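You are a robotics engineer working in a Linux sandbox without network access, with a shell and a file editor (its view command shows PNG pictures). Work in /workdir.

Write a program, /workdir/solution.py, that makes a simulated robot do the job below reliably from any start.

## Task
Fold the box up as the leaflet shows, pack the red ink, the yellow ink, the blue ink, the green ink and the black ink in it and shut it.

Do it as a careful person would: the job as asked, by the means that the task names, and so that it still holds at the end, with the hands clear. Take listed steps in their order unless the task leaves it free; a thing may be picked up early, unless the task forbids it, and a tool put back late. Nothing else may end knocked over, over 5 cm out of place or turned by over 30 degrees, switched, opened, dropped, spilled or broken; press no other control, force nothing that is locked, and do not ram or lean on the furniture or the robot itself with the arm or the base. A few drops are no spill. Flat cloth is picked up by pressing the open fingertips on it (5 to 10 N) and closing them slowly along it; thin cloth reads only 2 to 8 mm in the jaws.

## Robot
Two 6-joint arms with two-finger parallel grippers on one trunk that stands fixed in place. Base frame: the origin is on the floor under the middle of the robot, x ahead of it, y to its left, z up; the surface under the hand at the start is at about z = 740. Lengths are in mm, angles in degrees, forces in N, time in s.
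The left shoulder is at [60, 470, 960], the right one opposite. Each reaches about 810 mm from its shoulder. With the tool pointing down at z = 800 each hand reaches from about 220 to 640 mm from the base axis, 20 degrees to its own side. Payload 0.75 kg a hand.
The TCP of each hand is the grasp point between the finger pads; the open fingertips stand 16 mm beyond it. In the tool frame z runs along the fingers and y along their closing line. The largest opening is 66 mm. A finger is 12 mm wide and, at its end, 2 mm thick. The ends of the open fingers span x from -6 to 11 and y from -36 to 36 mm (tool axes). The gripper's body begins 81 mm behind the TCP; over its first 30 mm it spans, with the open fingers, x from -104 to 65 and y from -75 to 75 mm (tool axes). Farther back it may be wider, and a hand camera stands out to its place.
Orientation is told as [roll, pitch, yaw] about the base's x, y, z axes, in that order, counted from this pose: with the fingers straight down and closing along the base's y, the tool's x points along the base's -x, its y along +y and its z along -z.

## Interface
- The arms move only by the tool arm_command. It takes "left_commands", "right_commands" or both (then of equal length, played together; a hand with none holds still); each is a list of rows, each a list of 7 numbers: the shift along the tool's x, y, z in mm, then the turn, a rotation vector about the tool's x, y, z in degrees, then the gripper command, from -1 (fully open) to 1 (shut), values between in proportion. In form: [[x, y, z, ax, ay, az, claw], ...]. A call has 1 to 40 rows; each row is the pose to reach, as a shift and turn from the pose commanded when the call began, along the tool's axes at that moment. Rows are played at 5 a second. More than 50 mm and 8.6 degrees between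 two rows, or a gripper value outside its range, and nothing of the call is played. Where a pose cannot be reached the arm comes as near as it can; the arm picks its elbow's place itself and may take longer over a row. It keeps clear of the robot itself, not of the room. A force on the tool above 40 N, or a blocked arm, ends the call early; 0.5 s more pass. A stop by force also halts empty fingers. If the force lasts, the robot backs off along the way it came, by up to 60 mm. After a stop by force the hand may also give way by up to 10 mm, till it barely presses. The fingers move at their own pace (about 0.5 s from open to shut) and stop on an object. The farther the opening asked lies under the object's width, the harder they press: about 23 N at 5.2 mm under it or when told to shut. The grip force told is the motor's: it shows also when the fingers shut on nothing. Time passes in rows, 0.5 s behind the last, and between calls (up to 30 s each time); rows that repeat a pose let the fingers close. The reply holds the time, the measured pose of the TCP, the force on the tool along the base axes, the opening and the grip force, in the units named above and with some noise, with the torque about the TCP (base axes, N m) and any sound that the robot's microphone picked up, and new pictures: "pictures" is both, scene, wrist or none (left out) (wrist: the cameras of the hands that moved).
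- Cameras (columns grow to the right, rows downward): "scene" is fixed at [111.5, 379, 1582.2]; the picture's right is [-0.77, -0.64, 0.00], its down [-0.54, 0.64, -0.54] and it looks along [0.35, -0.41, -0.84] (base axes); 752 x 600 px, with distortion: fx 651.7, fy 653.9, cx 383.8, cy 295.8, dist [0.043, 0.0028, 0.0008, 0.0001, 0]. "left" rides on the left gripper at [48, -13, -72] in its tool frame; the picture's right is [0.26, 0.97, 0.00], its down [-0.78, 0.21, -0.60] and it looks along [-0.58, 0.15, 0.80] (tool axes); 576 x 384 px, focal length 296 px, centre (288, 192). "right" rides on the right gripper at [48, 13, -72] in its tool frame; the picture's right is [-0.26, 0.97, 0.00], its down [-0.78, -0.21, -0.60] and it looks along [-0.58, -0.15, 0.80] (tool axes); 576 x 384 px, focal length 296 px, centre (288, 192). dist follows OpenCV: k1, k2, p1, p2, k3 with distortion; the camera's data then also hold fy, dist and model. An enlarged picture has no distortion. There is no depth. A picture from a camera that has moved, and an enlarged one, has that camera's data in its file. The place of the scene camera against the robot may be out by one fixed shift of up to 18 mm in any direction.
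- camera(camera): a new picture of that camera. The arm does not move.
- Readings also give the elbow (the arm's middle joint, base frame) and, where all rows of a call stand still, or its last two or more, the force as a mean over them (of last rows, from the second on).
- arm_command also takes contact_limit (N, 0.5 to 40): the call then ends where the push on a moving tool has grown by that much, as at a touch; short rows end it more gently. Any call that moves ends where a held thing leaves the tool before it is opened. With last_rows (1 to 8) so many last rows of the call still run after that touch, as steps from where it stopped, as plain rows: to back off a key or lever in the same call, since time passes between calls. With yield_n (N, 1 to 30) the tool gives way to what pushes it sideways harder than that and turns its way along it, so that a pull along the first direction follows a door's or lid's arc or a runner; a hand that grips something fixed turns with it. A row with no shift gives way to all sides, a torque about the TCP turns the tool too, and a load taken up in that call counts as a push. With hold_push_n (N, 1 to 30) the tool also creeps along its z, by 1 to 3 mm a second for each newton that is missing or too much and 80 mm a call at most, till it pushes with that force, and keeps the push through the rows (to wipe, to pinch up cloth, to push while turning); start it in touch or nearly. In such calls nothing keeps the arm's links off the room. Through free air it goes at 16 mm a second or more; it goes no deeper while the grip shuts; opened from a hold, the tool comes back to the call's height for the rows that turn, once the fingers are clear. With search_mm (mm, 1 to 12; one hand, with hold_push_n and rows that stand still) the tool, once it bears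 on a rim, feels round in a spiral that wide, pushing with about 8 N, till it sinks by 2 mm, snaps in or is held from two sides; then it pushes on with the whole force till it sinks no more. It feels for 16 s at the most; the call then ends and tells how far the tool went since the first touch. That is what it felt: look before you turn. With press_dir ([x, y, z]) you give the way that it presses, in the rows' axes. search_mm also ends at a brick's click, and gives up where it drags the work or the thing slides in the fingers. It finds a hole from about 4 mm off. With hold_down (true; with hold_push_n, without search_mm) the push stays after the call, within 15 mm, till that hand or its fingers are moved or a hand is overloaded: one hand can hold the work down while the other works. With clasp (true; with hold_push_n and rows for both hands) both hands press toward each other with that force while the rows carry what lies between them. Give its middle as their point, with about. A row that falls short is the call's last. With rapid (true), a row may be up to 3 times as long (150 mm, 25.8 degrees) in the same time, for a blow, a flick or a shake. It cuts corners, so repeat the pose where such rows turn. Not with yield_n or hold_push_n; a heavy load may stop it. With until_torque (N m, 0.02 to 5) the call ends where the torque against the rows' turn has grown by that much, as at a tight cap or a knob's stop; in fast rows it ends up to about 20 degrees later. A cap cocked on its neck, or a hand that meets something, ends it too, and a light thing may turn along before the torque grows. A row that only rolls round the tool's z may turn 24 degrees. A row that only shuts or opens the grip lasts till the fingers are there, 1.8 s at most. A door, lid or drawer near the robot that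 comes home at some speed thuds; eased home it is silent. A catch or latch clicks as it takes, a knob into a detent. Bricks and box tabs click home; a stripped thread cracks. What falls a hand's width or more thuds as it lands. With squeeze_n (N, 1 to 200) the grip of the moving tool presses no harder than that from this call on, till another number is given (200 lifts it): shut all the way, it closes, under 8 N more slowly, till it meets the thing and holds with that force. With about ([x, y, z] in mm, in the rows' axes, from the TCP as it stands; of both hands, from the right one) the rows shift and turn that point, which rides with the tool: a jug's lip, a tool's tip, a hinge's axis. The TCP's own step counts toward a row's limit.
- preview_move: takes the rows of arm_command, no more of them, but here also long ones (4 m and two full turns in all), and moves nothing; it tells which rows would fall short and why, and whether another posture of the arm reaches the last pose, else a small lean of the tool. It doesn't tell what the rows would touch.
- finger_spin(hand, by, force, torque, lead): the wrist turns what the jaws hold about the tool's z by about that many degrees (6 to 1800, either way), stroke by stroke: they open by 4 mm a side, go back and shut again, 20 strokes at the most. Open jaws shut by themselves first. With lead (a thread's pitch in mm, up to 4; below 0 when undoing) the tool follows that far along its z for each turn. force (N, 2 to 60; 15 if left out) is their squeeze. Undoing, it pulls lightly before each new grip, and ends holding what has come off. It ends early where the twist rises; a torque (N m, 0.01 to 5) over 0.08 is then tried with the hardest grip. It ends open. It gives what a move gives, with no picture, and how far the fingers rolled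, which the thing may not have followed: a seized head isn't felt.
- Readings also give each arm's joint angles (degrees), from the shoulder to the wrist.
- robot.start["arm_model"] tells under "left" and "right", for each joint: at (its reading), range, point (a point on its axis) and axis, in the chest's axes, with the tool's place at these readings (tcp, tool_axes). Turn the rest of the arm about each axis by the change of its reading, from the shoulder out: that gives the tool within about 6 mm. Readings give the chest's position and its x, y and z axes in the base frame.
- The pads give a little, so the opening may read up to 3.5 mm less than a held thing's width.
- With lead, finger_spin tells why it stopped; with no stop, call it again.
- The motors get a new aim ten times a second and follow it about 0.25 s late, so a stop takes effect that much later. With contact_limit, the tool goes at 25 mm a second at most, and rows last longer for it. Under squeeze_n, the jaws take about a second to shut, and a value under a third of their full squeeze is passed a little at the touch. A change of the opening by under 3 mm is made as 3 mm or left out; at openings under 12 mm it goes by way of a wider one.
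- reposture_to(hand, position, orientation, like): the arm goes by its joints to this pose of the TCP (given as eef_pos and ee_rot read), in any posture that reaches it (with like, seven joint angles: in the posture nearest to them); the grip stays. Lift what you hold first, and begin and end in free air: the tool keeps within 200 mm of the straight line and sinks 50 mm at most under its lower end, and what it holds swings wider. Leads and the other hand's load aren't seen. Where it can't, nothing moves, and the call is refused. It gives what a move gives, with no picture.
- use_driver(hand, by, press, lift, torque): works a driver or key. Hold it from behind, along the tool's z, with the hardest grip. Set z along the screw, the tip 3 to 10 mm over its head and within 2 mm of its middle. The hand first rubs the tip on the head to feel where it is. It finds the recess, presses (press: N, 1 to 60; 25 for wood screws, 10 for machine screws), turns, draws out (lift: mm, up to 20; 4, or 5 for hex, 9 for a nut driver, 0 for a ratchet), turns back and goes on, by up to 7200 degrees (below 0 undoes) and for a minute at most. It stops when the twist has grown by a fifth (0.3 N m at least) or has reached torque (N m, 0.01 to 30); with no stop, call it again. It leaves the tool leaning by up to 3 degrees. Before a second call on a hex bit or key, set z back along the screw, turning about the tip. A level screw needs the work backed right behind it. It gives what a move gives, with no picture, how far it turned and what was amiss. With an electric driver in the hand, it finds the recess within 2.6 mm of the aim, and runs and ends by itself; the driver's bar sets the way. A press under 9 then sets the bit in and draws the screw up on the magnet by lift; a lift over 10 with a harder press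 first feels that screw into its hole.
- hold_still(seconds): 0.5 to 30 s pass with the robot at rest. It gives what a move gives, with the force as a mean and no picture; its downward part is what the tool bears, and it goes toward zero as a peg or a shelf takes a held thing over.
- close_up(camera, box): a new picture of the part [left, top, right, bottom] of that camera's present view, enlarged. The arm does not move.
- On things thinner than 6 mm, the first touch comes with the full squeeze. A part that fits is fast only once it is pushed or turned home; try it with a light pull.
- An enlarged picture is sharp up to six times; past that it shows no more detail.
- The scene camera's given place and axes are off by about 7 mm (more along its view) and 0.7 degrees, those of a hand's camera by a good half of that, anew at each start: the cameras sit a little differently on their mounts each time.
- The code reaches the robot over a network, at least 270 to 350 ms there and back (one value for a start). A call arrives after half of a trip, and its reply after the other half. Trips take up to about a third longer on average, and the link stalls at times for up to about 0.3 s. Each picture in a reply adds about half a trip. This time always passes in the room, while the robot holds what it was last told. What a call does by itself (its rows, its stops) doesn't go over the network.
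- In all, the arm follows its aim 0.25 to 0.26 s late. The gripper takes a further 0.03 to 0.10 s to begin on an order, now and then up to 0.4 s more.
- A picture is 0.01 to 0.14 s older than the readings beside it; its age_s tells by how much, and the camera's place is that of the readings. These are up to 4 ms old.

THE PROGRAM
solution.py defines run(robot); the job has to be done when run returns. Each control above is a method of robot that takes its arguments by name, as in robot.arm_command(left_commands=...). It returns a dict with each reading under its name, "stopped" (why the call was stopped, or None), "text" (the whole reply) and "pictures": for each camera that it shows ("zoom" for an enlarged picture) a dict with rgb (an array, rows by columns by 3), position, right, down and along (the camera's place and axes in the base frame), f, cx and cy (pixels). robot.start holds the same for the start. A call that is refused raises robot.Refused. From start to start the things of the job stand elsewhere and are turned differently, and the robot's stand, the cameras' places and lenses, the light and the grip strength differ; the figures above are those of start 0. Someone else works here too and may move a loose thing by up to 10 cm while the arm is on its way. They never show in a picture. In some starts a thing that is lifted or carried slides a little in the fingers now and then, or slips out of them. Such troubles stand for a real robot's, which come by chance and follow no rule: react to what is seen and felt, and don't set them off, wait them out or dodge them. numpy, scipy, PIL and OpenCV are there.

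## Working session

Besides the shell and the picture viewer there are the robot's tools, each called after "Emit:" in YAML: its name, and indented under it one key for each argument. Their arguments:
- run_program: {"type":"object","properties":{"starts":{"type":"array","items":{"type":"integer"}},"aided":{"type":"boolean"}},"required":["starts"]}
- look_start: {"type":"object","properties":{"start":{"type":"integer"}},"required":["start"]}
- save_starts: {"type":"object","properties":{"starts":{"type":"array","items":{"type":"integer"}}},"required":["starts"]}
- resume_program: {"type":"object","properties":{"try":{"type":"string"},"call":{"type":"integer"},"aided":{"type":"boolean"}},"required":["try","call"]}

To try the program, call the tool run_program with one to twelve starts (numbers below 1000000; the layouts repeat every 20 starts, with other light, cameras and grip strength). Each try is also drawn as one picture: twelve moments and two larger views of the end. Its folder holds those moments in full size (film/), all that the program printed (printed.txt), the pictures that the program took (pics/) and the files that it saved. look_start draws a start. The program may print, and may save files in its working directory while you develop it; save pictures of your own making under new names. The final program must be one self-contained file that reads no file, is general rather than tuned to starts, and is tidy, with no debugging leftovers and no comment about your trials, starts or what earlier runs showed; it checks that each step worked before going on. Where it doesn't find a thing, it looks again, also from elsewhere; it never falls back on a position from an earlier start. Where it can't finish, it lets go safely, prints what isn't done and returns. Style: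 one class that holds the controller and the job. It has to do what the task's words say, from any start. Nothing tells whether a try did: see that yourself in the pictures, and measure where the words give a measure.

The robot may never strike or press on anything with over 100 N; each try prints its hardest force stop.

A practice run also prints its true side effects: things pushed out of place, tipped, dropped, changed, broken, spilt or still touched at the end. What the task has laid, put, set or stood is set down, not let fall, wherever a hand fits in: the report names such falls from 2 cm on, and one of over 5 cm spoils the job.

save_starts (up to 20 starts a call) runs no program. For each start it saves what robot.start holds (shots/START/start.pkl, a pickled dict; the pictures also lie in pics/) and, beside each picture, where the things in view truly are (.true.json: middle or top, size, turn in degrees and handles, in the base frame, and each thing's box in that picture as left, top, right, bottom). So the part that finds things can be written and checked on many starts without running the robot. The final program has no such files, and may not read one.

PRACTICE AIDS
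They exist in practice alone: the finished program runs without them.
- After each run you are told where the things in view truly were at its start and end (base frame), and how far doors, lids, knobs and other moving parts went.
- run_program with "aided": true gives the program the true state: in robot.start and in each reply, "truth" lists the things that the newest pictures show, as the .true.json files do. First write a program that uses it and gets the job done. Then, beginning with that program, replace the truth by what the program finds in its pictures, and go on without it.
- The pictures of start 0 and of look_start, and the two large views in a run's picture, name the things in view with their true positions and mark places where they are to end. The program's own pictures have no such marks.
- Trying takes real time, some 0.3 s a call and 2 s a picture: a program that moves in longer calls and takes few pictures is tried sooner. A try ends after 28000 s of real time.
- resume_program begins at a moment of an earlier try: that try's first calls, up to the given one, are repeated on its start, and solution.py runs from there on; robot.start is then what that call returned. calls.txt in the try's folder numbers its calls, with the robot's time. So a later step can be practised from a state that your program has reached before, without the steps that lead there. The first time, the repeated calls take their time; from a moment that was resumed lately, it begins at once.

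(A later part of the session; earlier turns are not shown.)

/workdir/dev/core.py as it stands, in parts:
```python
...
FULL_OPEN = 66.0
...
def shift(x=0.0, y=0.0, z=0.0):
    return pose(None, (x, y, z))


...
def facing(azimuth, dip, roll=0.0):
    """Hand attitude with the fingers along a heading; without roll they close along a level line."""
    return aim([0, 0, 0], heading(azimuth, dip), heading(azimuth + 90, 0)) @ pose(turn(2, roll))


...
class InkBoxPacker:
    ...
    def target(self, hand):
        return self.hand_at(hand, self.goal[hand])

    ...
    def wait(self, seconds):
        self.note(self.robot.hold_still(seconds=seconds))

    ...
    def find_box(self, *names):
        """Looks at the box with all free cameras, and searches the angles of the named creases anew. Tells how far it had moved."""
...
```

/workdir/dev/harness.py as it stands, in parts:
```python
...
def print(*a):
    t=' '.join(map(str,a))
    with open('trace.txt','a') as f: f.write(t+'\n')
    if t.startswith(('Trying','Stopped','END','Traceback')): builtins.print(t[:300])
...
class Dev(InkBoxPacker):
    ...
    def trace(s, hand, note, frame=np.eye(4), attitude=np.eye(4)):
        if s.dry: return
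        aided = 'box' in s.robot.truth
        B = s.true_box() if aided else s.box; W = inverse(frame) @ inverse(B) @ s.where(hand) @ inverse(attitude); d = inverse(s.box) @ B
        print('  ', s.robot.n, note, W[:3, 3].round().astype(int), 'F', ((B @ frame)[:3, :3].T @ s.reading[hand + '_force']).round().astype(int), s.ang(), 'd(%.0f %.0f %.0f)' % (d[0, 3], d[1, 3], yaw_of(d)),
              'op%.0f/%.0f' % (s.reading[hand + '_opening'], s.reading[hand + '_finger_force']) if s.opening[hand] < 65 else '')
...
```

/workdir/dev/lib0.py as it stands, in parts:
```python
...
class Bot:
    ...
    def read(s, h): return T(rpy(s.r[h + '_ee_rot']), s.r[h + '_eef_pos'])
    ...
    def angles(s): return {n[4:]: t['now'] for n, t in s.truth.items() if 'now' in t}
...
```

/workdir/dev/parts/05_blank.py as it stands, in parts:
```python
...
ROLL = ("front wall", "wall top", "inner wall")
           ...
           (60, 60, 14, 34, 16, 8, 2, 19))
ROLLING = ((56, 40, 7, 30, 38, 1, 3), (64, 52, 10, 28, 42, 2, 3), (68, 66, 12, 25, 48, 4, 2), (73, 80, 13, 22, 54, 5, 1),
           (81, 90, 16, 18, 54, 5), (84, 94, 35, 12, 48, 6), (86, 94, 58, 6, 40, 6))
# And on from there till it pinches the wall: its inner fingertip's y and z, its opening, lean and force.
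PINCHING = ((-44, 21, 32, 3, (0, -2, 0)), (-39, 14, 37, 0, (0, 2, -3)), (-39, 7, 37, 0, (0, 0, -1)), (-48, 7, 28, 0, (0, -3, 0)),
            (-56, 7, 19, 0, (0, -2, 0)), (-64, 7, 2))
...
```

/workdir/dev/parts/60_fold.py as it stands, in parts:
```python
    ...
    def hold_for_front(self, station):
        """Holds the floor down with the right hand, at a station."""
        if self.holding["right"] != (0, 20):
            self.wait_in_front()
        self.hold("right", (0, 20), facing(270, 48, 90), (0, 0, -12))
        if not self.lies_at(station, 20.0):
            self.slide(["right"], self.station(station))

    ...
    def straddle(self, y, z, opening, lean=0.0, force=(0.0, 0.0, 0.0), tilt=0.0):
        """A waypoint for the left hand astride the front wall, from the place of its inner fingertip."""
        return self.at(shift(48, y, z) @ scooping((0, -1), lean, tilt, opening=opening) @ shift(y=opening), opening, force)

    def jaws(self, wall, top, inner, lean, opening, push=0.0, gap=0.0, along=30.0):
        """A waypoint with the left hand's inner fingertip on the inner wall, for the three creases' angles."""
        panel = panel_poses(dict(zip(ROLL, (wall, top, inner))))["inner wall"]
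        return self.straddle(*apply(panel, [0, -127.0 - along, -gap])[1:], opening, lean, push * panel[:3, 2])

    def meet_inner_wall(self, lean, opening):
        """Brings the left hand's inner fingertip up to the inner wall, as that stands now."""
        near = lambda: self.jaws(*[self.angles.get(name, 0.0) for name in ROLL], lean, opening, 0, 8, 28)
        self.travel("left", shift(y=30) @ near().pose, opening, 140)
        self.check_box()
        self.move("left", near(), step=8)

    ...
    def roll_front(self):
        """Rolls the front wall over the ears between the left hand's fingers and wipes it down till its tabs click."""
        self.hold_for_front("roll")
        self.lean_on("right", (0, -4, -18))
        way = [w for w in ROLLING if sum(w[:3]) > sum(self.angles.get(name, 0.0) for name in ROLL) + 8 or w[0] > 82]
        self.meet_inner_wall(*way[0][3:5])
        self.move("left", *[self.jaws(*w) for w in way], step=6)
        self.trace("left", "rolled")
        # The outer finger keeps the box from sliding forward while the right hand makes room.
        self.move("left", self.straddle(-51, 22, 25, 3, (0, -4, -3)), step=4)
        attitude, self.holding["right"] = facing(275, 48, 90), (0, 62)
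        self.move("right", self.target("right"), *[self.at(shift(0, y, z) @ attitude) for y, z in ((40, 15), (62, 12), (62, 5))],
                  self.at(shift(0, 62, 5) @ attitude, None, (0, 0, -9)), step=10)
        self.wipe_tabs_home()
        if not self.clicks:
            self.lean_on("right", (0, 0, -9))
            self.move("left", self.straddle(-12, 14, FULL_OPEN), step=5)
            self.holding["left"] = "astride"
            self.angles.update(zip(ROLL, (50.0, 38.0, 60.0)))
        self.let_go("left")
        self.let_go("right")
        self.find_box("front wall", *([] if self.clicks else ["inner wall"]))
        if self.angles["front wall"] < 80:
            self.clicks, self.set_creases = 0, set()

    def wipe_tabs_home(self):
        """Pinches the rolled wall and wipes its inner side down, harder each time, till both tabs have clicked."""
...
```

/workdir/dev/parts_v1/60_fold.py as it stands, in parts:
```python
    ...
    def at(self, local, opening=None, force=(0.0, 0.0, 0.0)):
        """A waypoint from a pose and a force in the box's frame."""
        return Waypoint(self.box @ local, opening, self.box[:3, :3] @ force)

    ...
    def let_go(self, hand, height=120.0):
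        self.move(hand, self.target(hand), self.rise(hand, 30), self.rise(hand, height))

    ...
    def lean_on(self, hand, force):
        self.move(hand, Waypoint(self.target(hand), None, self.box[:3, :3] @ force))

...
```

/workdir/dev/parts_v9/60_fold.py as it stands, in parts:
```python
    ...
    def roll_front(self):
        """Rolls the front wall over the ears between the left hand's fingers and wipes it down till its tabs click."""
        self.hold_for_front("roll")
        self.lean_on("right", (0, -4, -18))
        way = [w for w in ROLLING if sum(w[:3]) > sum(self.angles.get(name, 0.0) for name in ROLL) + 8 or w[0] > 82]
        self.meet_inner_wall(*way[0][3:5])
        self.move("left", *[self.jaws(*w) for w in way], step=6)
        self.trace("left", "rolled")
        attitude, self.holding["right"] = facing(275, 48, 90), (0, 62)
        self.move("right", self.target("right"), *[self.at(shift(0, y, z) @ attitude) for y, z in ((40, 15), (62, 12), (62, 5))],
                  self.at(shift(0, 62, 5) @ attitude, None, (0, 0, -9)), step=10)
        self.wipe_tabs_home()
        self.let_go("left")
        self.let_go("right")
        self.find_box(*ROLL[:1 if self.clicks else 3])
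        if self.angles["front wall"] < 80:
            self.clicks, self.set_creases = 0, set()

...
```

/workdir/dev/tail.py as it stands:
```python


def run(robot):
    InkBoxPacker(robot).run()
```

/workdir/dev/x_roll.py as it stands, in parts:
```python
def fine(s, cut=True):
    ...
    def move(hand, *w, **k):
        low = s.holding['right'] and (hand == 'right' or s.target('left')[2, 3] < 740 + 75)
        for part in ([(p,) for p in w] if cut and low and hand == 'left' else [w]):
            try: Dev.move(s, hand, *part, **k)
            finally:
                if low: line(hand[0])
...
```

```bash
cd /workdir/dev; cp parts_v9/60_fold.py parts/60_fold.py; cat ed.py; cat > /tmp/e.py <<'E'
import re
def sub(f,a,b):
    s=open('parts/'+f).read(); assert s.count(a)==1,(f,a,s.count(a)); open('parts/'+f,'w').write(s.replace(a,b))
sub('05_blank.py','''ROLLING = ((56, 40, 7, 30, 38, 1, 3), (64, 52, 10, 28, 42, 2, 3), (68, 66, 12, 25, 48, 4, 2), (73, 80, 13, 22, 54, 5, 1),
           (81, 90, 16, 18, 54, 5), (84, 94, 35, 12, 48, 6), (86, 94, 58, 6, 40, 6))
''','''RAISING = ((56, 40, 7, 30, 38, 1, 3), (64, 52, 10, 28, 42, 2, 3), (76, 52, 12, 25, 48, 3, 3, 22), (87, 56, 12, 22, 50, 5, 3, 15))
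PRESSING = ((88, 76, 14, 20, 50, 10, 2, 14), (88, 96, 18, 18, 50, 12, 1, 14))
TUCKING = ((87, 96, 35, 12, 48, 8, 0, 22), (86, 94, 58, 6, 40, 6))
''')
sub('60_fold.py','''        way = [w for w in ROLLING if sum(w[:3]) > sum(self.angles.get(name, 0.0) for name in ROLL) + 8 or w[0] > 82]
        self.meet_inner_wall(*way[0][3:5])
        self.move("left", *[self.jaws(*w) for w in way], step=6)
        self.trace("left", "rolled")
''','''        wall, top, inner = (self.angles.get(name, 0.0) for name in ROLL)
        way = [w for w in RAISING if sum(w[:3]) > wall + top + inner + 8 or w[0] > 82]
        if inner > 30:
            way = [(angle, top, inner + 3, 26, 44, 5, 1, 20) for angle in np.linspace(wall, 90, 5)]
        self.meet_inner_wall(*way[0][3:5])
        self.move("left", *[self.jaws(*w) for w in way], step=6)
        # Pressed close to its crease, the inner wall takes the wall's top down on the ears and does not give way itself.
        self.move("left", *[self.jaws(*w[:2], max(w[2], inner), *w[3:]) for w in PRESSING], step=3)
        self.trace("left", "pressed")
        self.wait(3)
        self.move("left", *[self.jaws(*w[:2], max(w[2], inner), *w[3:]) for w in TUCKING], step=6)
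        self.trace("left", "rolled")
        # The outer finger keeps the box from sliding forward while the right hand makes room.
        self.move("left", self.straddle(-51, 22, 25, 3, (0, -4, -3)), step=4)
''')
sub('60_fold.py','''        self.wipe_tabs_home()
''','''        self.wipe_tabs_home()
        if not self.clicks:
            self.lean_on("right", (0, 0, -9))
            self.move("left", self.straddle(-12, 14, FULL_OPEN), step=5)
            self.holding["left"] = "astride"
            self.angles.update(zip(ROLL, (50.0, 38.0, 60.0)))
''')
sub('60_fold.py','self.find_box(*ROLL[:1 if self.clicks else 3])','self.find_box("front wall", *([] if self.clicks else ["inner wall"]))')
E
python /tmp/e.py; cat x_common.py > x_roll.py; cat >> x_roll.py <<'E'
def experiment(s):
    s.hold_for_front("roll")
    s.lean_on("right", (0, -4, -18))
    s.meet_inner_wall(30, 38)
    s.move("left", *[s.jaws(*w) for w in ((56, 40, 7, 30, 38, 1, 3), (64, 52, 10, 28, 42, 2, 3), (68, 66, 12, 25, 48, 4, 2), (73, 80, 13, 22, 54, 5, 1),
           (81, 90, 16, 18, 54, 5), (84, 94, 35, 12, 48, 6), (86, 94, 58, 6, 40, 6))], step=6)
    s.move("left", s.straddle(-51, 22, 25, 3, (0, -4, -3)), step=4)
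    attitude, s.holding["right"] = facing(275, 48, 90), (0, 62)
    s.move("right", s.target("right"), *[s.at(shift(0, y, z) @ attitude) for y, z in ((40, 15), (62, 12), (62, 5))],
              s.at(shift(0, 62, 5) @ attitude, None, (0, 0, -9)), step=10)
    s.move("left", *[s.straddle(*w) for w in PINCHING], step=5)
    s.wait(20)
    s.move("left", s.straddle(-12, 14, FULL_OPEN), step=5)
    s.holding["left"] = "astride"
    s.angles.update(zip(ROLL, (50.0, 38.0, 60.0)))
    s.let_go("left"); s.let_go("right")
    s.find_box("front wall", "inner wall")
    fine(s, False)
    s.roll_front()
    print('clicks', s.clicks)
E
python build.py x_roll.py 64_200 445
```

```text
def sub(p,a,b):
    import glob
    p=glob.glob('/workdir/dev/parts/'+p+'*')[0] if not p.endswith('.py') or p[0].isdigit() else '/workdir/dev/'+p
    s=open(p).read(); assert s.count(a)>=1,(p,a); open(p,'w').write(s.replace(a,b))
def between(p,a,b,new):
    import glob
    p=glob.glob('/workdir/dev/parts/'+p+'*')[0]
    s=open(p).read(); i=s.index(a); k=s.index(b,i+1) if b else len(s); open(p,'w').write(s[:i]+new+s[k:])
resume 064_start200 call 445
```

Emit:
resume_program:
  try: "064_start200"
  call: 445
  aided: true

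```text
start 200: the program ran to its end; ended at 1010 s after 72 calls; force stops 1, the hardest at 40 N; side effects: none; picture: runs/072_start200/film.png
truly, at the start (base frame, mm): box middle [421.0, -100.0, 741.0], turned 155.0 degrees; red ink middle [296.0, 247.0, 750.0], turned -162.0 degrees; box inside top [421.0, -102.0, 743.0], turned 155.0 degrees; yellow ink middle [378.0, 156.0, 750.0], turned 130.0 degrees; blue ink middle [463.0, 159.0, 750.0], turned -46.0 degrees; green ink middle [456.0, 235.0, 750.0], turned 123.0 degrees; black ink middle [619.0, 200.0, 750.0], turned -156.0 degrees; box right side middle [317.0, -50.0, 741.0], turned to 0.0 degrees (shut 90.0, open 0.0); box right front ear middle [359.0, 37.0, 741.0], turned to -0.0 degrees (shut 90.0, open 0.0); box right back ear middle [276.0, -137.0, 741.0], turned to 0.0 degrees (shut 90.0, open 0.0); box front wall middle [463.0, -14.0, 741.0], turned to -0.0 degrees (shut 90.0, open 0.0); box back wall middle [380.0, -187.0, 741.0], turned to -0.0 degrees (shut 90.0, open 0.0); box wall top middle [474.0, 11.0, 741.0], turned to -0.0 degrees (shut 90.0, open 0.0); box inner wall middle [486.0, 35.0, 741.0], turned to -0.0 degrees (shut 90.0, open 0.0); box left side middle [526.0, -150.0, 741.0], turned to 0.0 degrees (shut 90.0, open 0.0); box right lid wing middle [245.0, -226.0, 741.0], turned to 0.0 degrees (shut 90.0, open 0.0)
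truly, at the end (base frame, mm): box middle [351.0, -97.0, 741.0], turned -179.0 degrees; red ink middle [296.0, 247.0, 750.0], turned -162.0 degrees; box inside top [352.0, -99.0, 743.0], turned -179.0 degrees; yellow ink middle [378.0, 156.0, 750.0], turned 130.0 degrees; blue ink middle [463.0, 159.0, 750.0], turned -46.0 degrees; green ink middle [456.0, 235.0, 750.0], turned 123.0 degrees; black ink middle [619.0, 200.0, 750.0], turned -156.0 degrees; box inner wall middle [350.0, -15.0, 798.0], turned to 70.8 degrees (shut 90.0, open 0.0); box right front ear middle [285.0, -27.0, 769.0], turned to 84.6 degrees (shut 90.0, open 0.0); box wall top middle [349.0, 5.0, 783.0], turned to 27.0 degrees (shut 90.0, open 0.0); box left back ear middle [421.0, -164.0, 769.0], turned to 88.5 degrees (shut 90.0, open 0.0); box right side middle [257.0, -99.0, 766.0], turned to 83.2 degrees (shut 90.0, open 0.0); box front wall middle [350.0, -11.0, 761.0], turned to 52.3 degrees (shut 90.0, open 0.0); box right back ear middle [285.0, -167.0, 768.0], turned to 89.3 degrees (shut 90.0, open 0.0); box back wall middle [354.0, -193.0, 742.0], turned to 0.0 degrees (shut 90.0, open 0.0); box left side middle [447.0, -95.0, 765.0], turned to 81.6 degrees (shut 90.0, open 0.0)
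truly, parts that move: box right side turns from 90 (shut) to 0 (open) degrees: 0 at the start, 0 to 87.9 on the way, 83.2 at the end; box right front ear turns from 90 (shut) to 0 (open) degrees: -0 at the start, -0 to 100.9 on the way, 84.6 at the end; box right back ear turns from 90 (shut) to 0 (open) degrees: 0 at the start, 0 to 89.4 on the way, 89.3 at the end; box front wall turns from 90 (shut) to 0 (open) degrees: -0 at the start, -0 to 91.3 on the way, 52.3 at the end; box back wall turns from 90 (shut) to 0 (open) degrees: -0 at the start, -0 to 1 on the way, 0 at the end; box wall top turns from 90 (shut) to 0 (open) degrees: -0 at the start, -0 to 59.3 on the way, 27 at the end; box inner wall turns from 90 (shut) to 0 (open) degrees: -0 at the start, -0 to 120.1 on the way, 70.8 at the end; box left side turns from 90 (shut) to 0 (open) degrees: 0 at the start, 0 to 92.2 on the way, 81.6 at the end
END t1008 517
```

```bash
tail -n +5 $(ls -d /workdir/runs/0*|tail -1)/trace.txt
```

```text
   486 r in [-201  150] out [-201  150] F [ 5 -2] op66/0 | 52 33 71 | sides 84 82 ears 85 86 d(0 0 0) tilt 0 R [20 24] 4
   487 r in [-201  150] out [-202  150] F [ 5 -3] op66/0 | 52 33 71 | sides 84 82 ears 85 86 d(0 0 0) tilt 0 R [21  4] 16
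   488 r in [-201  150] out [-202  151] F [ 5 -2] op66/0 | 52 33 71 | sides 84 82 ears 85 86 d(0 0 0) tilt 0 R [21  4] 18
   489 r in [-201  150] out [-202  151] F [ 5 -2] op66/0 | 52 33 71 | sides 84 82 ears 85 86 d(0 0 0) tilt 0 R [21  4] 23
   494 VISION q0.90 (342 -99 181)  e(0 1 -0) nfe+12 | 
   495 l in [-83  66] out [-122   47] F [-9  2] op44/0 | 52 33 71 | sides 84 82 ears 85 86 d(-0 -1 0) tilt 0 R [22  4] 24
   496 l in [-49  51] out [-89  32] F [-11  10] op44/1 | 81 36 76 | sides 84 92 ears 88 124 d(-0 -1 0) tilt 0 R [22  4] 25
   497 l in [-50  51] out [-100   33] F [ 2 17] op53/7 | 78 37 77 | sides 85 92 ears 88 121 d(-0 -1 0) tilt 0 R [22  4] 22
   499 l in [-48  50] out [-87  44] F [-19  26] op40/0 | 81 37 76 | sides 85 92 ears 88 121 d(-0 -1 0) tilt 0 R [22  4] 23
   500 l in [-43  49] out [-73  47] F [-23  26] op31/13 | 88 20 89 | sides 85 92 ears 89 124 d(-0 -1 0) tilt 0 R [22  4] 23
   501 r in [-41  49] out [-72  46] F [-14  25] op31/14 | 90 19 89 | sides 85 92 ears 91 124 d(-0 -1 0) tilt 0 R [64  5] 13
   ! 502 ['stopped in row 5 (left hand): the force on the tool passed its limit at 40 N (the readings are from after the ']
   502 l in [-30  45] out [-72  43] F [0 3] op42/2 | 91 27 80 | sides 84 92 ears 101 124 d(-0 0 0) tilt 0 R [63  5] 5
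   503 l in [-45  49] out [-72  47] F [10  8] op27/21 | 91 16 94 | sides 84 92 ears 93 120 d(-2 3 0) tilt 0 R [60  5] 0
   505 l in [-46  49] out [-72  47] F [-8 22] op26/22 | 91 14 96 | sides 84 92 ears 91 118 d(-2 3 0) tilt 0 R [60  5] 0
   506 r in [-46  49] out [-72  47] F [-8 22] op26/22 | 91 14 97 | sides 84 92 ears 91 118 d(-2 3 0) tilt 0 R [60  5] 2
   508 r in [-46  48] out [-72  47] F [-7 23] op25/22 | 91 13 99 | sides 84 92 ears 91 116 d(-2 3 0) tilt 0 R [60  5] 8
   509 l in [-18  14] out [-84  14] F [-19   2] op66/0 | 73 27 71 | sides 84 82 ears 87 87 d(-2 3 0) tilt 0 R [60  5] 10
   510 l in [-17  15] out [-83  16] F [ 5 -3] op66/0 | 74 27 71 | sides 83 82 ears 87 87 d(-2 3 0) tilt 0 R [60  5] 9
   511 l in [-17 118] out [-82 118] F [ 4 -5] op66/0 | 52 27 71 | sides 83 82 ears 85 87 d(-2 3 0) tilt 0 R [60  5] 8
   512 r in [-16 121] out [-82 121] F [ 5 -4] op66/0 | 52 27 71 | sides 83 82 ears 85 87 d(-2 3 0) tilt 0 R [58 27] -7
   513 r in [-16 122] out [-81 121] F [ 6 -3] op66/0 | 52 27 71 | sides 83 82 ears 85 86 d(-2 3 0) tilt 0 R [ 59 125] -6
   517 see q0.90 (345 -102 181) fw:51 iw:62 e(-1 0 -0) wt+11 nfe+12 iw-9 | wt=27
clicks 0
END t1008 517
```

```bash
cd /workdir/dev; rm -rf parts_v10; cp -r parts parts_v10; python dry.py 4,17 2>&1 | tail -n 6; python build.py final; cd ..; python -m py_compile solution.py && python -m pyflakes solution.py 2>/dev/null; grep -n "ROLLING\|self.trace\|truth" solution.py; wc solution.py
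```

```text
# 17 time 1282 [] [' black left -0.3 [568.   2. 747.] [366.  -81.1 750. ] [ 0.4 -0.3 -0.9]']
    cal rdq=13[83,63,106]
    fold the near front ear in hands=16[56,-92,23]
    crease the front wall's top hands=16[0,-66,7]
    roll the front wall in till it clicks hands=19[44,-95,131]
    raise the back wall rlow=20[0,261,13]
  1774  12010 101079 solution.py
```

Emit:
run_program:
  starts: [212,213,214,215,216,217,218,219,220,224,225,227]

```text
start 212: the program ran to its end; ended at 1573 s after 836 calls; force stops 0; side effects: none; picture: runs/073_start212/film.png
truly, at the start (base frame, mm): box middle [410.0, -173.0, 741.0], turned 166.0 degrees; red ink middle [271.0, 24.0, 750.0], turned -178.0 degrees; box inside top [409.0, -174.0, 743.0], turned 166.0 degrees; yellow ink middle [565.0, 95.0, 750.0], turned -107.0 degrees; blue ink middle [279.0, 118.0, 750.0], turned 151.0 degrees; green ink middle [289.0, 195.0, 750.0], turned -119.0 degrees; black ink middle [390.0, 164.0, 750.0], turned -66.0 degrees; box right side middle [298.0, -144.0, 741.0], turned to 0.0 degrees (shut 90.0, open 0.0); box right front ear middle [321.0, -50.0, 741.0], turned to -0.0 degrees (shut 90.0, open 0.0); box right back ear middle [275.0, -237.0, 741.0], turned to 0.0 degrees (shut 90.0, open 0.0); box inner wall middle [446.0, -27.0, 741.0], turned to 0.0 degrees (shut 90.0, open 0.0); box front wall middle [433.0, -80.0, 741.0], turned to -0.0 degrees (shut 90.0, open 0.0); box wall top middle [440.0, -53.0, 741.0], turned to -0.0 degrees (shut 90.0, open 0.0); box back wall middle [386.0, -266.0, 741.0], turned to -0.0 degrees (shut 90.0, open 0.0); box right lid wing middle [262.0, -331.0, 741.0], turned to 0.0 degrees (shut 90.0, open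 0.0); box lid middle [364.0, -353.0, 741.0], turned to -0.0 degrees (shut 90.0, open 0.0)
truly, at the end (base frame, mm): box middle [368.0, -67.0, 741.0], turned -179.0 degrees; box inside top [368.0, -69.0, 743.0], turned -179.0 degrees; box back wall middle [370.0, -140.0, 766.0], turned to 87.5 degrees (shut 90.0, open 0.0); box right back ear middle [305.0, -137.0, 766.0], turned to 89.6 degrees (shut 90.0, open 0.0); box left back ear middle [435.0, -134.0, 766.0], turned to 89.7 degrees (shut 90.0, open 0.0); box lid middle [369.0, -74.0, 787.0], turned to 94.4 degrees (shut 90.0, open 0.0); box right lid wing middle [281.0, -74.0, 769.0], turned to 87.8 degrees (shut 90.0, open 0.0); box right side middle [277.0, -69.0, 766.0], turned to 89.6 degrees (shut 90.0, open 0.0)
truly, parts that move: box right side turns from 90 (shut) to 0 (open) degrees: 0 at the start, 0 to 141.3 on the way, 89.6 at the end; box right front ear turns from 90 (shut) to 0 (open) degrees: -0 at the start, -14.1 to 141.1 on the way, 89.6 at the end; box right back ear turns from 90 (shut) to 0 (open) degrees: 0 at the start, -14.1 to 152.9 on the way, 89.6 at the end; box inner wall turns from 90 (shut) to 0 (open) degrees: 0 at the start, -0.1 to 109.8 on the way, 102 at the end; box front wall turns from 90 (shut) to 0 (open) degrees: -0 at the start, -0.1 to 90.7 on the way, 89.6 at the end; box wall top turns from 90 (shut) to 0 (open) degrees: -0 at the start, -0.3 to 90 on the way, 76.9 at the end; box back wall turns from 90 (shut) to 0 (open) degrees: -0 at the start, -0.8 to 90.5 on the way, 87.5 at the end; box right lid wing turns from 90 (shut) to 0 (open) degrees: 0 at the start, -0.2 to 145.3 on the way, 87.8 at the end
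Trying to roll the front wall in till it clicks: stopped in row 12 (left hand): the held thing left the tool; the commanded pose is now the measured one
Trying to roll the front wall in till it clicks: stopped in row 2 (left hand): the held thing left the tool; the commanded pose is now the measured one
Trying to pack the yellow ink: the yellow ink was missed

start 213: the program ran to its end; ended at 1500 s after 779 calls; force stops 0; side effects: none; picture: runs/073_start213/film.png
truly, at the start (base frame, mm): box middle [318.0, -250.0, 741.0], turned -177.0 degrees; red ink middle [367.0, -19.0, 750.0], turned -31.0 degrees; box inside top [318.0, -252.0, 743.0], turned -177.0 degrees; yellow ink middle [461.0, -28.0, 750.0], turned -13.0 degrees; blue ink middle [462.0, 100.0, 750.0], turned -64.0 degrees; green ink middle [601.0, -33.0, 750.0], turned -180.0 degrees; black ink middle [347.0, 57.0, 750.0], turned 3.0 degrees; box left side middle [433.0, -243.0, 741.0], turned to 0.0 degrees (shut 90.0, open 0.0); box front wall middle [312.0, -154.0, 741.0], turned to -0.0 degrees (shut 90.0, open 0.0); box left front ear middle [427.0, -146.0, 741.0], turned to -0.0 degrees (shut 90.0, open 0.0); box wall top middle [311.0, -127.0, 741.0], turned to -0.0 degrees (shut 90.0, open 0.0); box back wall middle [323.0, -345.0, 741.0], turned to -0.0 degrees (shut 90.0, open 0.0); box left back ear middle [438.0, -338.0, 741.0], turned to 0.0 degrees (shut 90.0, open 0.0); box inner wall middle [309.0, -100.0, 741.0], turned to 0.0 degrees (shut 90.0, open 0.0); box right side middle [202.0, -257.0, 741.0], turned to 0.0 degrees (shut 90.0, open 0.0); box right front ear middle [197.0, -159.0, 741.0], turned to -0.0 degrees (shut 90.0, open 0.0)
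truly, at the end (base frame, mm): box middle [371.0, -80.0, 741.0], turned -179.0 degrees; box inside top [371.0, -82.0, 743.0], turned -179.0 degrees; box back wall middle [372.0, -153.0, 766.0], turned to 87.5 degrees (shut 90.0, open 0.0); box right back ear middle [308.0, -149.0, 766.0], turned to 89.6 degrees (shut 90.0, open 0.0); box leaflet middle [658.0, -295.0, 873.0], turned -85.0 degrees; box lid middle [371.0, -87.0, 787.0], turned to 94.7 degrees (shut 90.0, open 0.0); box right lid wing middle [284.0, -86.0, 769.0], turned to 87.8 degrees (shut 90.0, open 0.0); box right side middle [280.0, -81.0, 766.0], turned to 89.6 degrees (shut 90.0, open 0.0); box left lid wing middle [459.0, -84.0, 769.0], turned to 88.3 degrees (shut 90.0, open 0.0); box left side middle [463.0, -79.0, 766.0], turned to 89.6 degrees (shut 90.0, open 0.0)
truly, parts that move: box left side turns from 90 (shut) to 0 (open) degrees: 0 at the start, 0 to 138.3 on the way, 89.6 at the end; box front wall turns from 90 (shut) to 0 (open) degrees: -0 at the start, -0.6 to 90.5 on the way, 89.5 at the end; box left front ear turns from 90 (shut) to 0 (open) degrees: -0 at the start, -8.1 to 142.1 on the way, 89.6 at the end; box wall top turns from 90 (shut) to 0 (open) degrees: -0 at the start, -1 to 96 on the way, 81.7 at the end; box back wall turns from 90 (shut) to 0 (open) degrees: -0 at the start, -0.8 to 90.5 on the way, 87.5 at the end; box left back ear turns from 90 (shut) to 0 (open) degrees: 0 at the start, -8 to 151.5 on the way, 89.6 at the end; box inner wall turns from 90 (shut) to 0 (open) degrees: 0 at the start, -0.7 to 105.5 on the way, 97.4 at the end; box right side turns from 90 (shut) to 0 (open) degrees: 0 at the start, 0 to 138.1 on the way, 89.6 at the end
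Trying to put the red ink aside: the red ink was missed

start 214: the program ran to its end; ended at 1416 s after 722 calls; force stops 1, the hardest at 40 N; side effects: none; picture: runs/073_start214/film.png
truly, at the start (base frame, mm): box middle [419.0, -255.0, 741.0], turned 160.0 degrees; red ink middle [440.0, 166.0, 750.0], turned 45.0 degrees; box inside top [419.0, -256.0, 743.0], turned 160.0 degrees; yellow ink middle [312.0, 152.0, 750.0], turned -12.0 degrees; blue ink middle [446.0, 59.0, 750.0], turned 54.0 degrees; green ink middle [593.0, 135.0, 750.0], turned 21.0 degrees; black ink middle [333.0, 57.0, 750.0], turned 27.0 degrees; box right front ear middle [345.0, -123.0, 741.0], turned to -0.0 degrees (shut 90.0, open 0.0); box right side middle [311.0, -215.0, 741.0], turned to 0.0 degrees (shut 90.0, open 0.0); box front wall middle [452.0, -165.0, 741.0], turned to -0.0 degrees (shut 90.0, open 0.0); box wall top middle [462.0, -139.0, 741.0], turned to -0.0 degrees (shut 90.0, open 0.0); box inner wall middle [471.0, -114.0, 741.0], turned to -0.0 degrees (shut 90.0, open 0.0); box right back ear middle [278.0, -304.0, 741.0], turned to 0.0 degrees (shut 90.0, open 0.0); box back wall middle [386.0, -345.0, 741.0], turned to -0.0 degrees (shut 90.0, open 0.0); box left front ear middle [561.0, -203.0, 741.0], turned to -0.0 degrees (shut 90.0, open 0.0); box left side middle [528.0, -295.0, 741.0], turned to 0.0 degrees (shut 90.0, open 0.0)
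truly, at the end (base frame, mm): box middle [368.0, -78.0, 741.0], turned -180.0 degrees; box inside top [368.0, -79.0, 743.0], turned -180.0 degrees; box back wall middle [368.0, -150.0, 766.0], turned to 87.5 degrees (shut 90.0, open 0.0); box right back ear middle [303.0, -146.0, 766.0], turned to 89.5 degrees (shut 90.0, open 0.0); box left back ear middle [433.0, -146.0, 766.0], turned to 89.6 degrees (shut 90.0, open 0.0); box lid middle [368.0, -85.0, 787.0], turned to 94.6 degrees (shut 90.0, open 0.0); box right lid wing middle [280.0, -83.0, 769.0], turned to 87.8 degrees (shut 90.0, open 0.0); box right side middle [276.0, -78.0, 766.0], turned to 89.6 degrees (shut 90.0, open 0.0); box left lid wing middle [456.0, -82.0, 769.0], turned to 87.9 degrees (shut 90.0, open 0.0); box left side middle [459.0, -77.0, 766.0], turned to 89.6 degrees (shut 90.0, open 0.0)
truly, parts that move: box right front ear turns from 90 (shut) to 0 (open) degrees: -0 at the start, -15.9 to 140.4 on the way, 89.6 at the end; box right side turns from 90 (shut) to 0 (open) degrees: 0 at the start, 0 to 141.9 on the way, 89.6 at the end; box front wall turns from 90 (shut) to 0 (open) degrees: -0 at the start, -0.1 to 90.5 on the way, 89.5 at the end; box wall top turns from 90 (shut) to 0 (open) degrees: -0 at the start, -0.8 to 96.5 on the way, 80.9 at the end; box inner wall turns from 90 (shut) to 0 (open) degrees: -0 at the start, -0.5 to 108.9 on the way, 98.1 at the end; box right back ear turns from 90 (shut) to 0 (open) degrees: 0 at the start, -15.8 to 152.6 on the way, 89.5 at the end; box back wall turns from 90 (shut) to 0 (open) degrees: -0 at the start, -0.7 to 90.5 on the way, 87.5 at the end; box left front ear turns from 90 (shut) to 0 (open) degrees: -0 at the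 start, -6.1 to 143.1 on the way, 89.6 at the end
Trying to roll the front wall in till it clicks: stopped in row 2 (left hand): the force on the tool passed its limit at 40 N (the readings are from after the stop); the commanded pose is now the measured one

start 215: the program ran to its end; ended at 1389 s after 719 calls; force stops 0; side effects: none; picture: runs/073_start215/film.png
truly, at the start (base frame, mm): box middle [321.0, -247.0, 741.0], turned -179.0 degrees; red ink middle [316.0, -28.0, 750.0], turned 17.0 degrees; box inside top [321.0, -249.0, 743.0], turned -179.0 degrees; yellow ink middle [436.0, -38.0, 750.0], turned 168.0 degrees; blue ink middle [494.0, 78.0, 750.0], turned 151.0 degrees; green ink middle [304.0, 57.0, 750.0], turned -156.0 degrees; black ink middle [544.0, -52.0, 750.0], turned 92.0 degrees; box left back ear middle [438.0, -341.0, 741.0], turned to 0.0 degrees (shut 90.0, open 0.0); box leaflet middle [653.0, -307.0, 873.0], turned -91.0 degrees; box left lid wing middle [429.0, -435.0, 741.0], turned to 0.0 degrees (shut 90.0, open 0.0); box left side middle [437.0, -246.0, 741.0], turned to 0.0 degrees (shut 90.0, open 0.0); box back wall middle [322.0, -343.0, 741.0], turned to -0.0 degrees (shut 90.0, open 0.0); box lid middle [323.0, -433.0, 741.0], turned to -0.0 degrees (shut 90.0, open 0.0); box left front ear middle [435.0, -148.0, 741.0], turned to -0.0 degrees (shut 90.0, open 0.0); box inner wall middle [319.0, -97.0, 741.0], turned to 0.0 degrees (shut 90.0, open 0.0); box lid flap middle [324.0, -519.0, 741.0], turned to 0.0 degrees (shut 90.0, open 0.0)
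truly, at the end (base frame, mm): box middle [361.0, -76.0, 741.0], turned -180.0 degrees; box back wall middle [361.0, -149.0, 766.0], turned to 87.5 degrees (shut 90.0, open 0.0); box leaflet middle [653.0, -307.0, 873.0], turned -91.0 degrees; box lid middle [361.0, -83.0, 787.0], turned to 94.6 degrees (shut 90.0, open 0.0); box right lid wing middle [273.0, -81.0, 769.0], turned to 87.8 degrees (shut 90.0, open 0.0); box right side middle [269.0, -76.0, 766.0], turned to 89.6 degrees (shut 90.0, open 0.0); box left lid wing middle [449.0, -81.0, 769.0], turned to 88.5 degrees (shut 90.0, open 0.0); box left side middle [453.0, -76.0, 766.0], turned to 89.6 degrees (shut 90.0, open 0.0)
truly, parts that move: box left back ear turns from 90 (shut) to 0 (open) degrees: 0 at the start, -7.1 to 152.7 on the way, 89.6 at the end; box left lid wing turns from 90 (shut) to 0 (open) degrees: 0 at the start, 0 to 148.3 on the way, 88.5 at the end; box left side turns from 90 (shut) to 0 (open) degrees: 0 at the start, 0 to 137.9 on the way, 89.6 at the end; box back wall turns from 90 (shut) to 0 (open) degrees: -0 at the start, -0.7 to 90.5 on the way, 87.5 at the end; box lid turns from 90 (shut) to 0 (open) degrees: -0 at the start, -11.9 to 94.6 on the way, 94.6 at the end; box left front ear turns from 90 (shut) to 0 (open) degrees: -0 at the start, -7.1 to 144.7 on the way, 89.6 at the end; box inner wall turns from 90 (shut) to 0 (open) degrees: 0 at the start, -0.5 to 109.1 on the way, 99.4 at the end; box lid flap turns from 90 (shut) to 0 (open) degrees: 0 at the start, -34.8 to 123.1 on the way, 85.1 at the end

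start 216: the program ran to its end; ended at 1446 s after 745 calls; force stops 1, the hardest at 40 N; side effects: none; picture: runs/073_start216/film.png
truly, at the start (base frame, mm): box middle [379.0, -236.0, 741.0], turned -158.0 degrees; red ink middle [466.0, 114.0, 750.0], turned -22.0 degrees; box inside top [379.0, -237.0, 743.0], turned -158.0 degrees; yellow ink middle [533.0, 114.0, 750.0], turned 91.0 degrees; blue ink middle [560.0, -121.0, 750.0], turned 26.0 degrees; green ink middle [424.0, -9.0, 750.0], turned 82.0 degrees; black ink middle [349.0, 106.0, 750.0], turned 144.0 degrees; box front wall middle [343.0, -147.0, 741.0], turned to -0.0 degrees (shut 90.0, open 0.0); box right side middle [271.0, -278.0, 741.0], turned to 0.0 degrees (shut 90.0, open 0.0); box wall top middle [333.0, -121.0, 741.0], turned to -0.0 degrees (shut 90.0, open 0.0); box right front ear middle [235.0, -188.0, 741.0], turned to -0.0 degrees (shut 90.0, open 0.0); box back wall middle [414.0, -325.0, 741.0], turned to -0.0 degrees (shut 90.0, open 0.0); box inner wall middle [323.0, -96.0, 741.0], turned to 0.0 degrees (shut 90.0, open 0.0); box right back ear middle [307.0, -367.0, 741.0], turned to 0.0 degrees (shut 90.0, open 0.0); box left side middle [486.0, -193.0, 741.0], turned to 0.0 degrees (shut 90.0, open 0.0); box left front ear middle [450.0, -102.0, 741.0], turned to -0.0 degrees (shut 90.0, open 0.0)
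truly, at the end (base frame, mm): box middle [359.0, -84.0, 741.0], turned 179.0 degrees; box inside top [359.0, -85.0, 743.0], turned 179.0 degrees; box back wall middle [358.0, -156.0, 766.0], turned to 87.5 degrees (shut 90.0, open 0.0); box right back ear middle [294.0, -151.0, 766.0], turned to 89.4 degrees (shut 90.0, open 0.0); box lid middle [359.0, -91.0, 788.0], turned to 94.0 degrees (shut 90.0, open 0.0); box right lid wing middle [272.0, -87.0, 770.0], turned to 87.8 degrees (shut 90.0, open 0.0); box right side middle [268.0, -83.0, 766.0], turned to 89.6 degrees (shut 90.0, open 0.0); box left lid wing middle [447.0, -90.0, 770.0], turned to 89.1 degrees (shut 90.0, open 0.0)
truly, parts that move: box front wall turns from 90 (shut) to 0 (open) degrees: -0 at the start, -0.2 to 90.4 on the way, 89.5 at the end; box right side turns from 90 (shut) to 0 (open) degrees: 0 at the start, 0 to 140.5 on the way, 89.6 at the end; box wall top turns from 90 (shut) to 0 (open) degrees: -0 at the start, -0.3 to 90.9 on the way, 80.3 at the end; box right front ear turns from 90 (shut) to 0 (open) degrees: -0 at the start, -12.3 to 142.2 on the way, 89.6 at the end; box back wall turns from 90 (shut) to 0 (open) degrees: -0 at the start, -0.7 to 90.5 on the way, 87.5 at the end; box inner wall turns from 90 (shut) to 0 (open) degrees: 0 at the start, 0 to 109.4 on the way, 98.8 at the end; box right back ear turns from 90 (shut) to 0 (open) degrees: 0 at the start, -12.3 to 150.7 on the way, 89.4 at the end; box left side turns from 90 (shut) to 0 (open) degrees: 0 at the start, 0 to 137.9 on the way, 89.6 at the end
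Trying to roll the front wall in till it clicks: stopped in row 2 (left hand): the force on the tool passed its limit at 40 N (the readings are from after the stop); the commanded pose is now the measured one

start 217: the program ran to its end; ended at 1380 s after 690 calls; force stops 0; side effects: none; picture: runs/073_start217/film.png
truly, at the start (base frame, mm): box middle [410.0, -250.0, 741.0], turned 166.0 degrees; red ink middle [515.0, 45.0, 750.0], turned -5.0 degrees; box inside top [410.0, -251.0, 743.0], turned 166.0 degrees; yellow ink middle [382.0, 56.0, 750.0], turned -14.0 degrees; blue ink middle [594.0, -146.0, 750.0], turned -88.0 degrees; green ink middle [302.0, -16.0, 750.0], turned 153.0 degrees; black ink middle [537.0, -28.0, 750.0], turned -56.0 degrees; box right front ear middle [321.0, -127.0, 741.0], turned to -0.0 degrees (shut 90.0, open 0.0); box inner wall middle [446.0, -104.0, 741.0], turned to 0.0 degrees (shut 90.0, open 0.0); box wall top middle [439.0, -130.0, 741.0], turned to -0.0 degrees (shut 90.0, open 0.0); box front wall middle [433.0, -157.0, 741.0], turned to -0.0 degrees (shut 90.0, open 0.0); box right side middle [298.0, -222.0, 741.0], turned to 0.0 degrees (shut 90.0, open 0.0); box right back ear middle [275.0, -315.0, 741.0], turned to 0.0 degrees (shut 90.0, open 0.0); box back wall middle [387.0, -343.0, 741.0], turned to -0.0 degrees (shut 90.0, open 0.0); box right lid wing middle [263.0, -408.0, 741.0], turned to 0.0 degrees (shut 90.0, open 0.0); box lid middle [365.0, -431.0, 741.0], turned to -0.0 degrees (shut 90.0, open 0.0)
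truly, at the end (base frame, mm): box middle [369.0, -73.0, 741.0], turned -180.0 degrees; box inside top [369.0, -75.0, 743.0], turned -180.0 degrees; box back wall middle [369.0, -146.0, 766.0], turned to 87.6 degrees (shut 90.0, open 0.0); box right back ear middle [305.0, -142.0, 766.0], turned to 89.7 degrees (shut 90.0, open 0.0); box lid middle [369.0, -80.0, 787.0], turned to 94.5 degrees (shut 90.0, open 0.0); box right lid wing middle [281.0, -78.0, 769.0], turned to 87.8 degrees (shut 90.0, open 0.0); box right side middle [277.0, -74.0, 766.0], turned to 89.6 degrees (shut 90.0, open 0.0); box left lid wing middle [457.0, -78.0, 769.0], turned to 87.8 degrees (shut 90.0, open 0.0); box leaflet middle [734.0, -310.0, 873.0], turned -90.0 degrees; box left side middle [461.0, -73.0, 766.0], turned to 89.6 degrees (shut 90.0, open 0.0)
truly, parts that move: box right front ear turns from 90 (shut) to 0 (open) degrees: -0 at the start, -10.9 to 142.3 on the way, 89.6 at the end; box inner wall turns from 90 (shut) to 0 (open) degrees: 0 at the start, -0.7 to 109.9 on the way, 98.9 at the end; box wall top turns from 90 (shut) to 0 (open) degrees: -0 at the start, -1 to 91.4 on the way, 80.1 at the end; box front wall turns from 90 (shut) to 0 (open) degrees: -0 at the start, -0.1 to 90.5 on the way, 89.5 at the end; box right side turns from 90 (shut) to 0 (open) degrees: 0 at the start, 0 to 139.8 on the way, 89.6 at the end; box right back ear turns from 90 (shut) to 0 (open) degrees: 0 at the start, -10.9 to 152.2 on the way, 89.7 at the end; box back wall turns from 90 (shut) to 0 (open) degrees: -0 at the start, -0.8 to 90.5 on the way, 87.6 at the end; box right lid wing turns from 90 (shut) to 0 (open) degrees: 0 at the start, 0 to 144.3 on the way, 87.8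 at the end

start 218: the program ran to its end; ended at 1336 s after 694 calls; force stops 4, the hardest at 40 N; side effects: none; picture: runs/073_start218/film.png
truly, at the start (base frame, mm): box middle [467.0, -172.0, 741.0], turned -176.0 degrees; red ink middle [310.0, 20.0, 750.0], turned 36.0 degrees; box inside top [467.0, -174.0, 743.0], turned -176.0 degrees; yellow ink middle [587.0, 37.0, 750.0], turned -153.0 degrees; blue ink middle [462.0, 80.0, 750.0], turned -41.0 degrees; green ink middle [410.0, 166.0, 750.0], turned 78.0 degrees; black ink middle [319.0, 94.0, 750.0], turned 93.0 degrees; box right front ear middle [346.0, -82.0, 741.0], turned to -0.0 degrees (shut 90.0, open 0.0); box right side middle [352.0, -180.0, 741.0], turned to 0.0 degrees (shut 90.0, open 0.0); box front wall middle [461.0, -77.0, 741.0], turned to -0.0 degrees (shut 90.0, open 0.0); box right back ear middle [358.0, -275.0, 741.0], turned to 0.0 degrees (shut 90.0, open 0.0); box wall top middle [459.0, -49.0, 741.0], turned to -0.0 degrees (shut 90.0, open 0.0); box inner wall middle [458.0, -22.0, 741.0], turned to 0.0 degrees (shut 90.0, open 0.0); box back wall middle [474.0, -268.0, 741.0], turned to -0.0 degrees (shut 90.0, open 0.0); box right lid wing middle [375.0, -368.0, 741.0], turned to 0.0 degrees (shut 90.0, open 0.0); box left front ear middle [576.0, -67.0, 741.0], turned to -0.0 degrees (shut 90.0, open 0.0)
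truly, at the end (base frame, mm): box middle [349.0, -97.0, 741.0], turned -178.0 degrees; red ink middle [381.0, 59.0, 750.0], turned 45.0 degrees; box inside top [349.0, -99.0, 743.0], turned -178.0 degrees; yellow ink middle [587.0, 37.0, 750.0], turned -153.0 degrees; blue ink middle [462.0, 80.0, 750.0], turned -41.0 degrees; green ink middle [410.0, 166.0, 750.0], turned 78.0 degrees; black ink middle [319.0, 94.0, 750.0], turned 93.0 degrees; box lid flap middle [358.0, -369.0, 757.0], turned to 0.1 degrees (shut 90.0, open 0.0); box lid middle [355.0, -283.0, 751.0], turned to -0.7 degrees (shut 90.0, open 0.0); box right lid wing middle [250.0, -290.0, 751.0], turned to 0.6 degrees (shut 90.0, open 0.0); box left lid wing middle [461.0, -283.0, 751.0], turned to 0.9 degrees (shut 90.0, open 0.0); box back wall middle [352.0, -193.0, 744.0], turned to 5.0 degrees (shut 90.0, open 0.0); box right back ear middle [284.0, -169.0, 768.0], turned to 87.8 degrees (shut 90.0, open 0.0); box left back ear middle [420.0, -164.0, 769.0], turned to 89.7 degrees (shut 90.0, open 0.0); box right side middle [255.0, -101.0, 766.0], turned to 83.5 degrees (shut 90.0, open 0.0); box left side middle [444.0, -94.0, 765.0], turned to 82.1 degrees (shut 90.0, open 0.0)
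truly, parts that move: box right front ear turns from 90 (shut) to 0 (open) degrees: -0 at the start, -10.4 to 143.3 on the way, 84.6 at the end; box right side turns from 90 (shut) to 0 (open) degrees: 0 at the start, 0 to 139.5 on the way, 83.5 at the end; box front wall turns from 90 (shut) to 0 (open) degrees: -0 at the start, -0.1 to 91.1 on the way, 52.6 at the end; box right back ear turns from 90 (shut) to 0 (open) degrees: 0 at the start, -10.3 to 151 on the way, 87.8 at the end; box wall top turns from 90 (shut) to 0 (open) degrees: -0 at the start, -0.3 to 91.4 on the way, 40 at the end; box inner wall turns from 90 (shut) to 0 (open) degrees: 0 at the start, 0 to 114.6 on the way, 67.6 at the end; box back wall turns from 90 (shut) to 0 (open) degrees: -0 at the start, -0.6 to 14.5 on the way, 5 at the end; box right lid wing turns from 90 (shut) to 0 (open) degrees: 0 at the start, 0 to 1 on the way, 0.6 at the end
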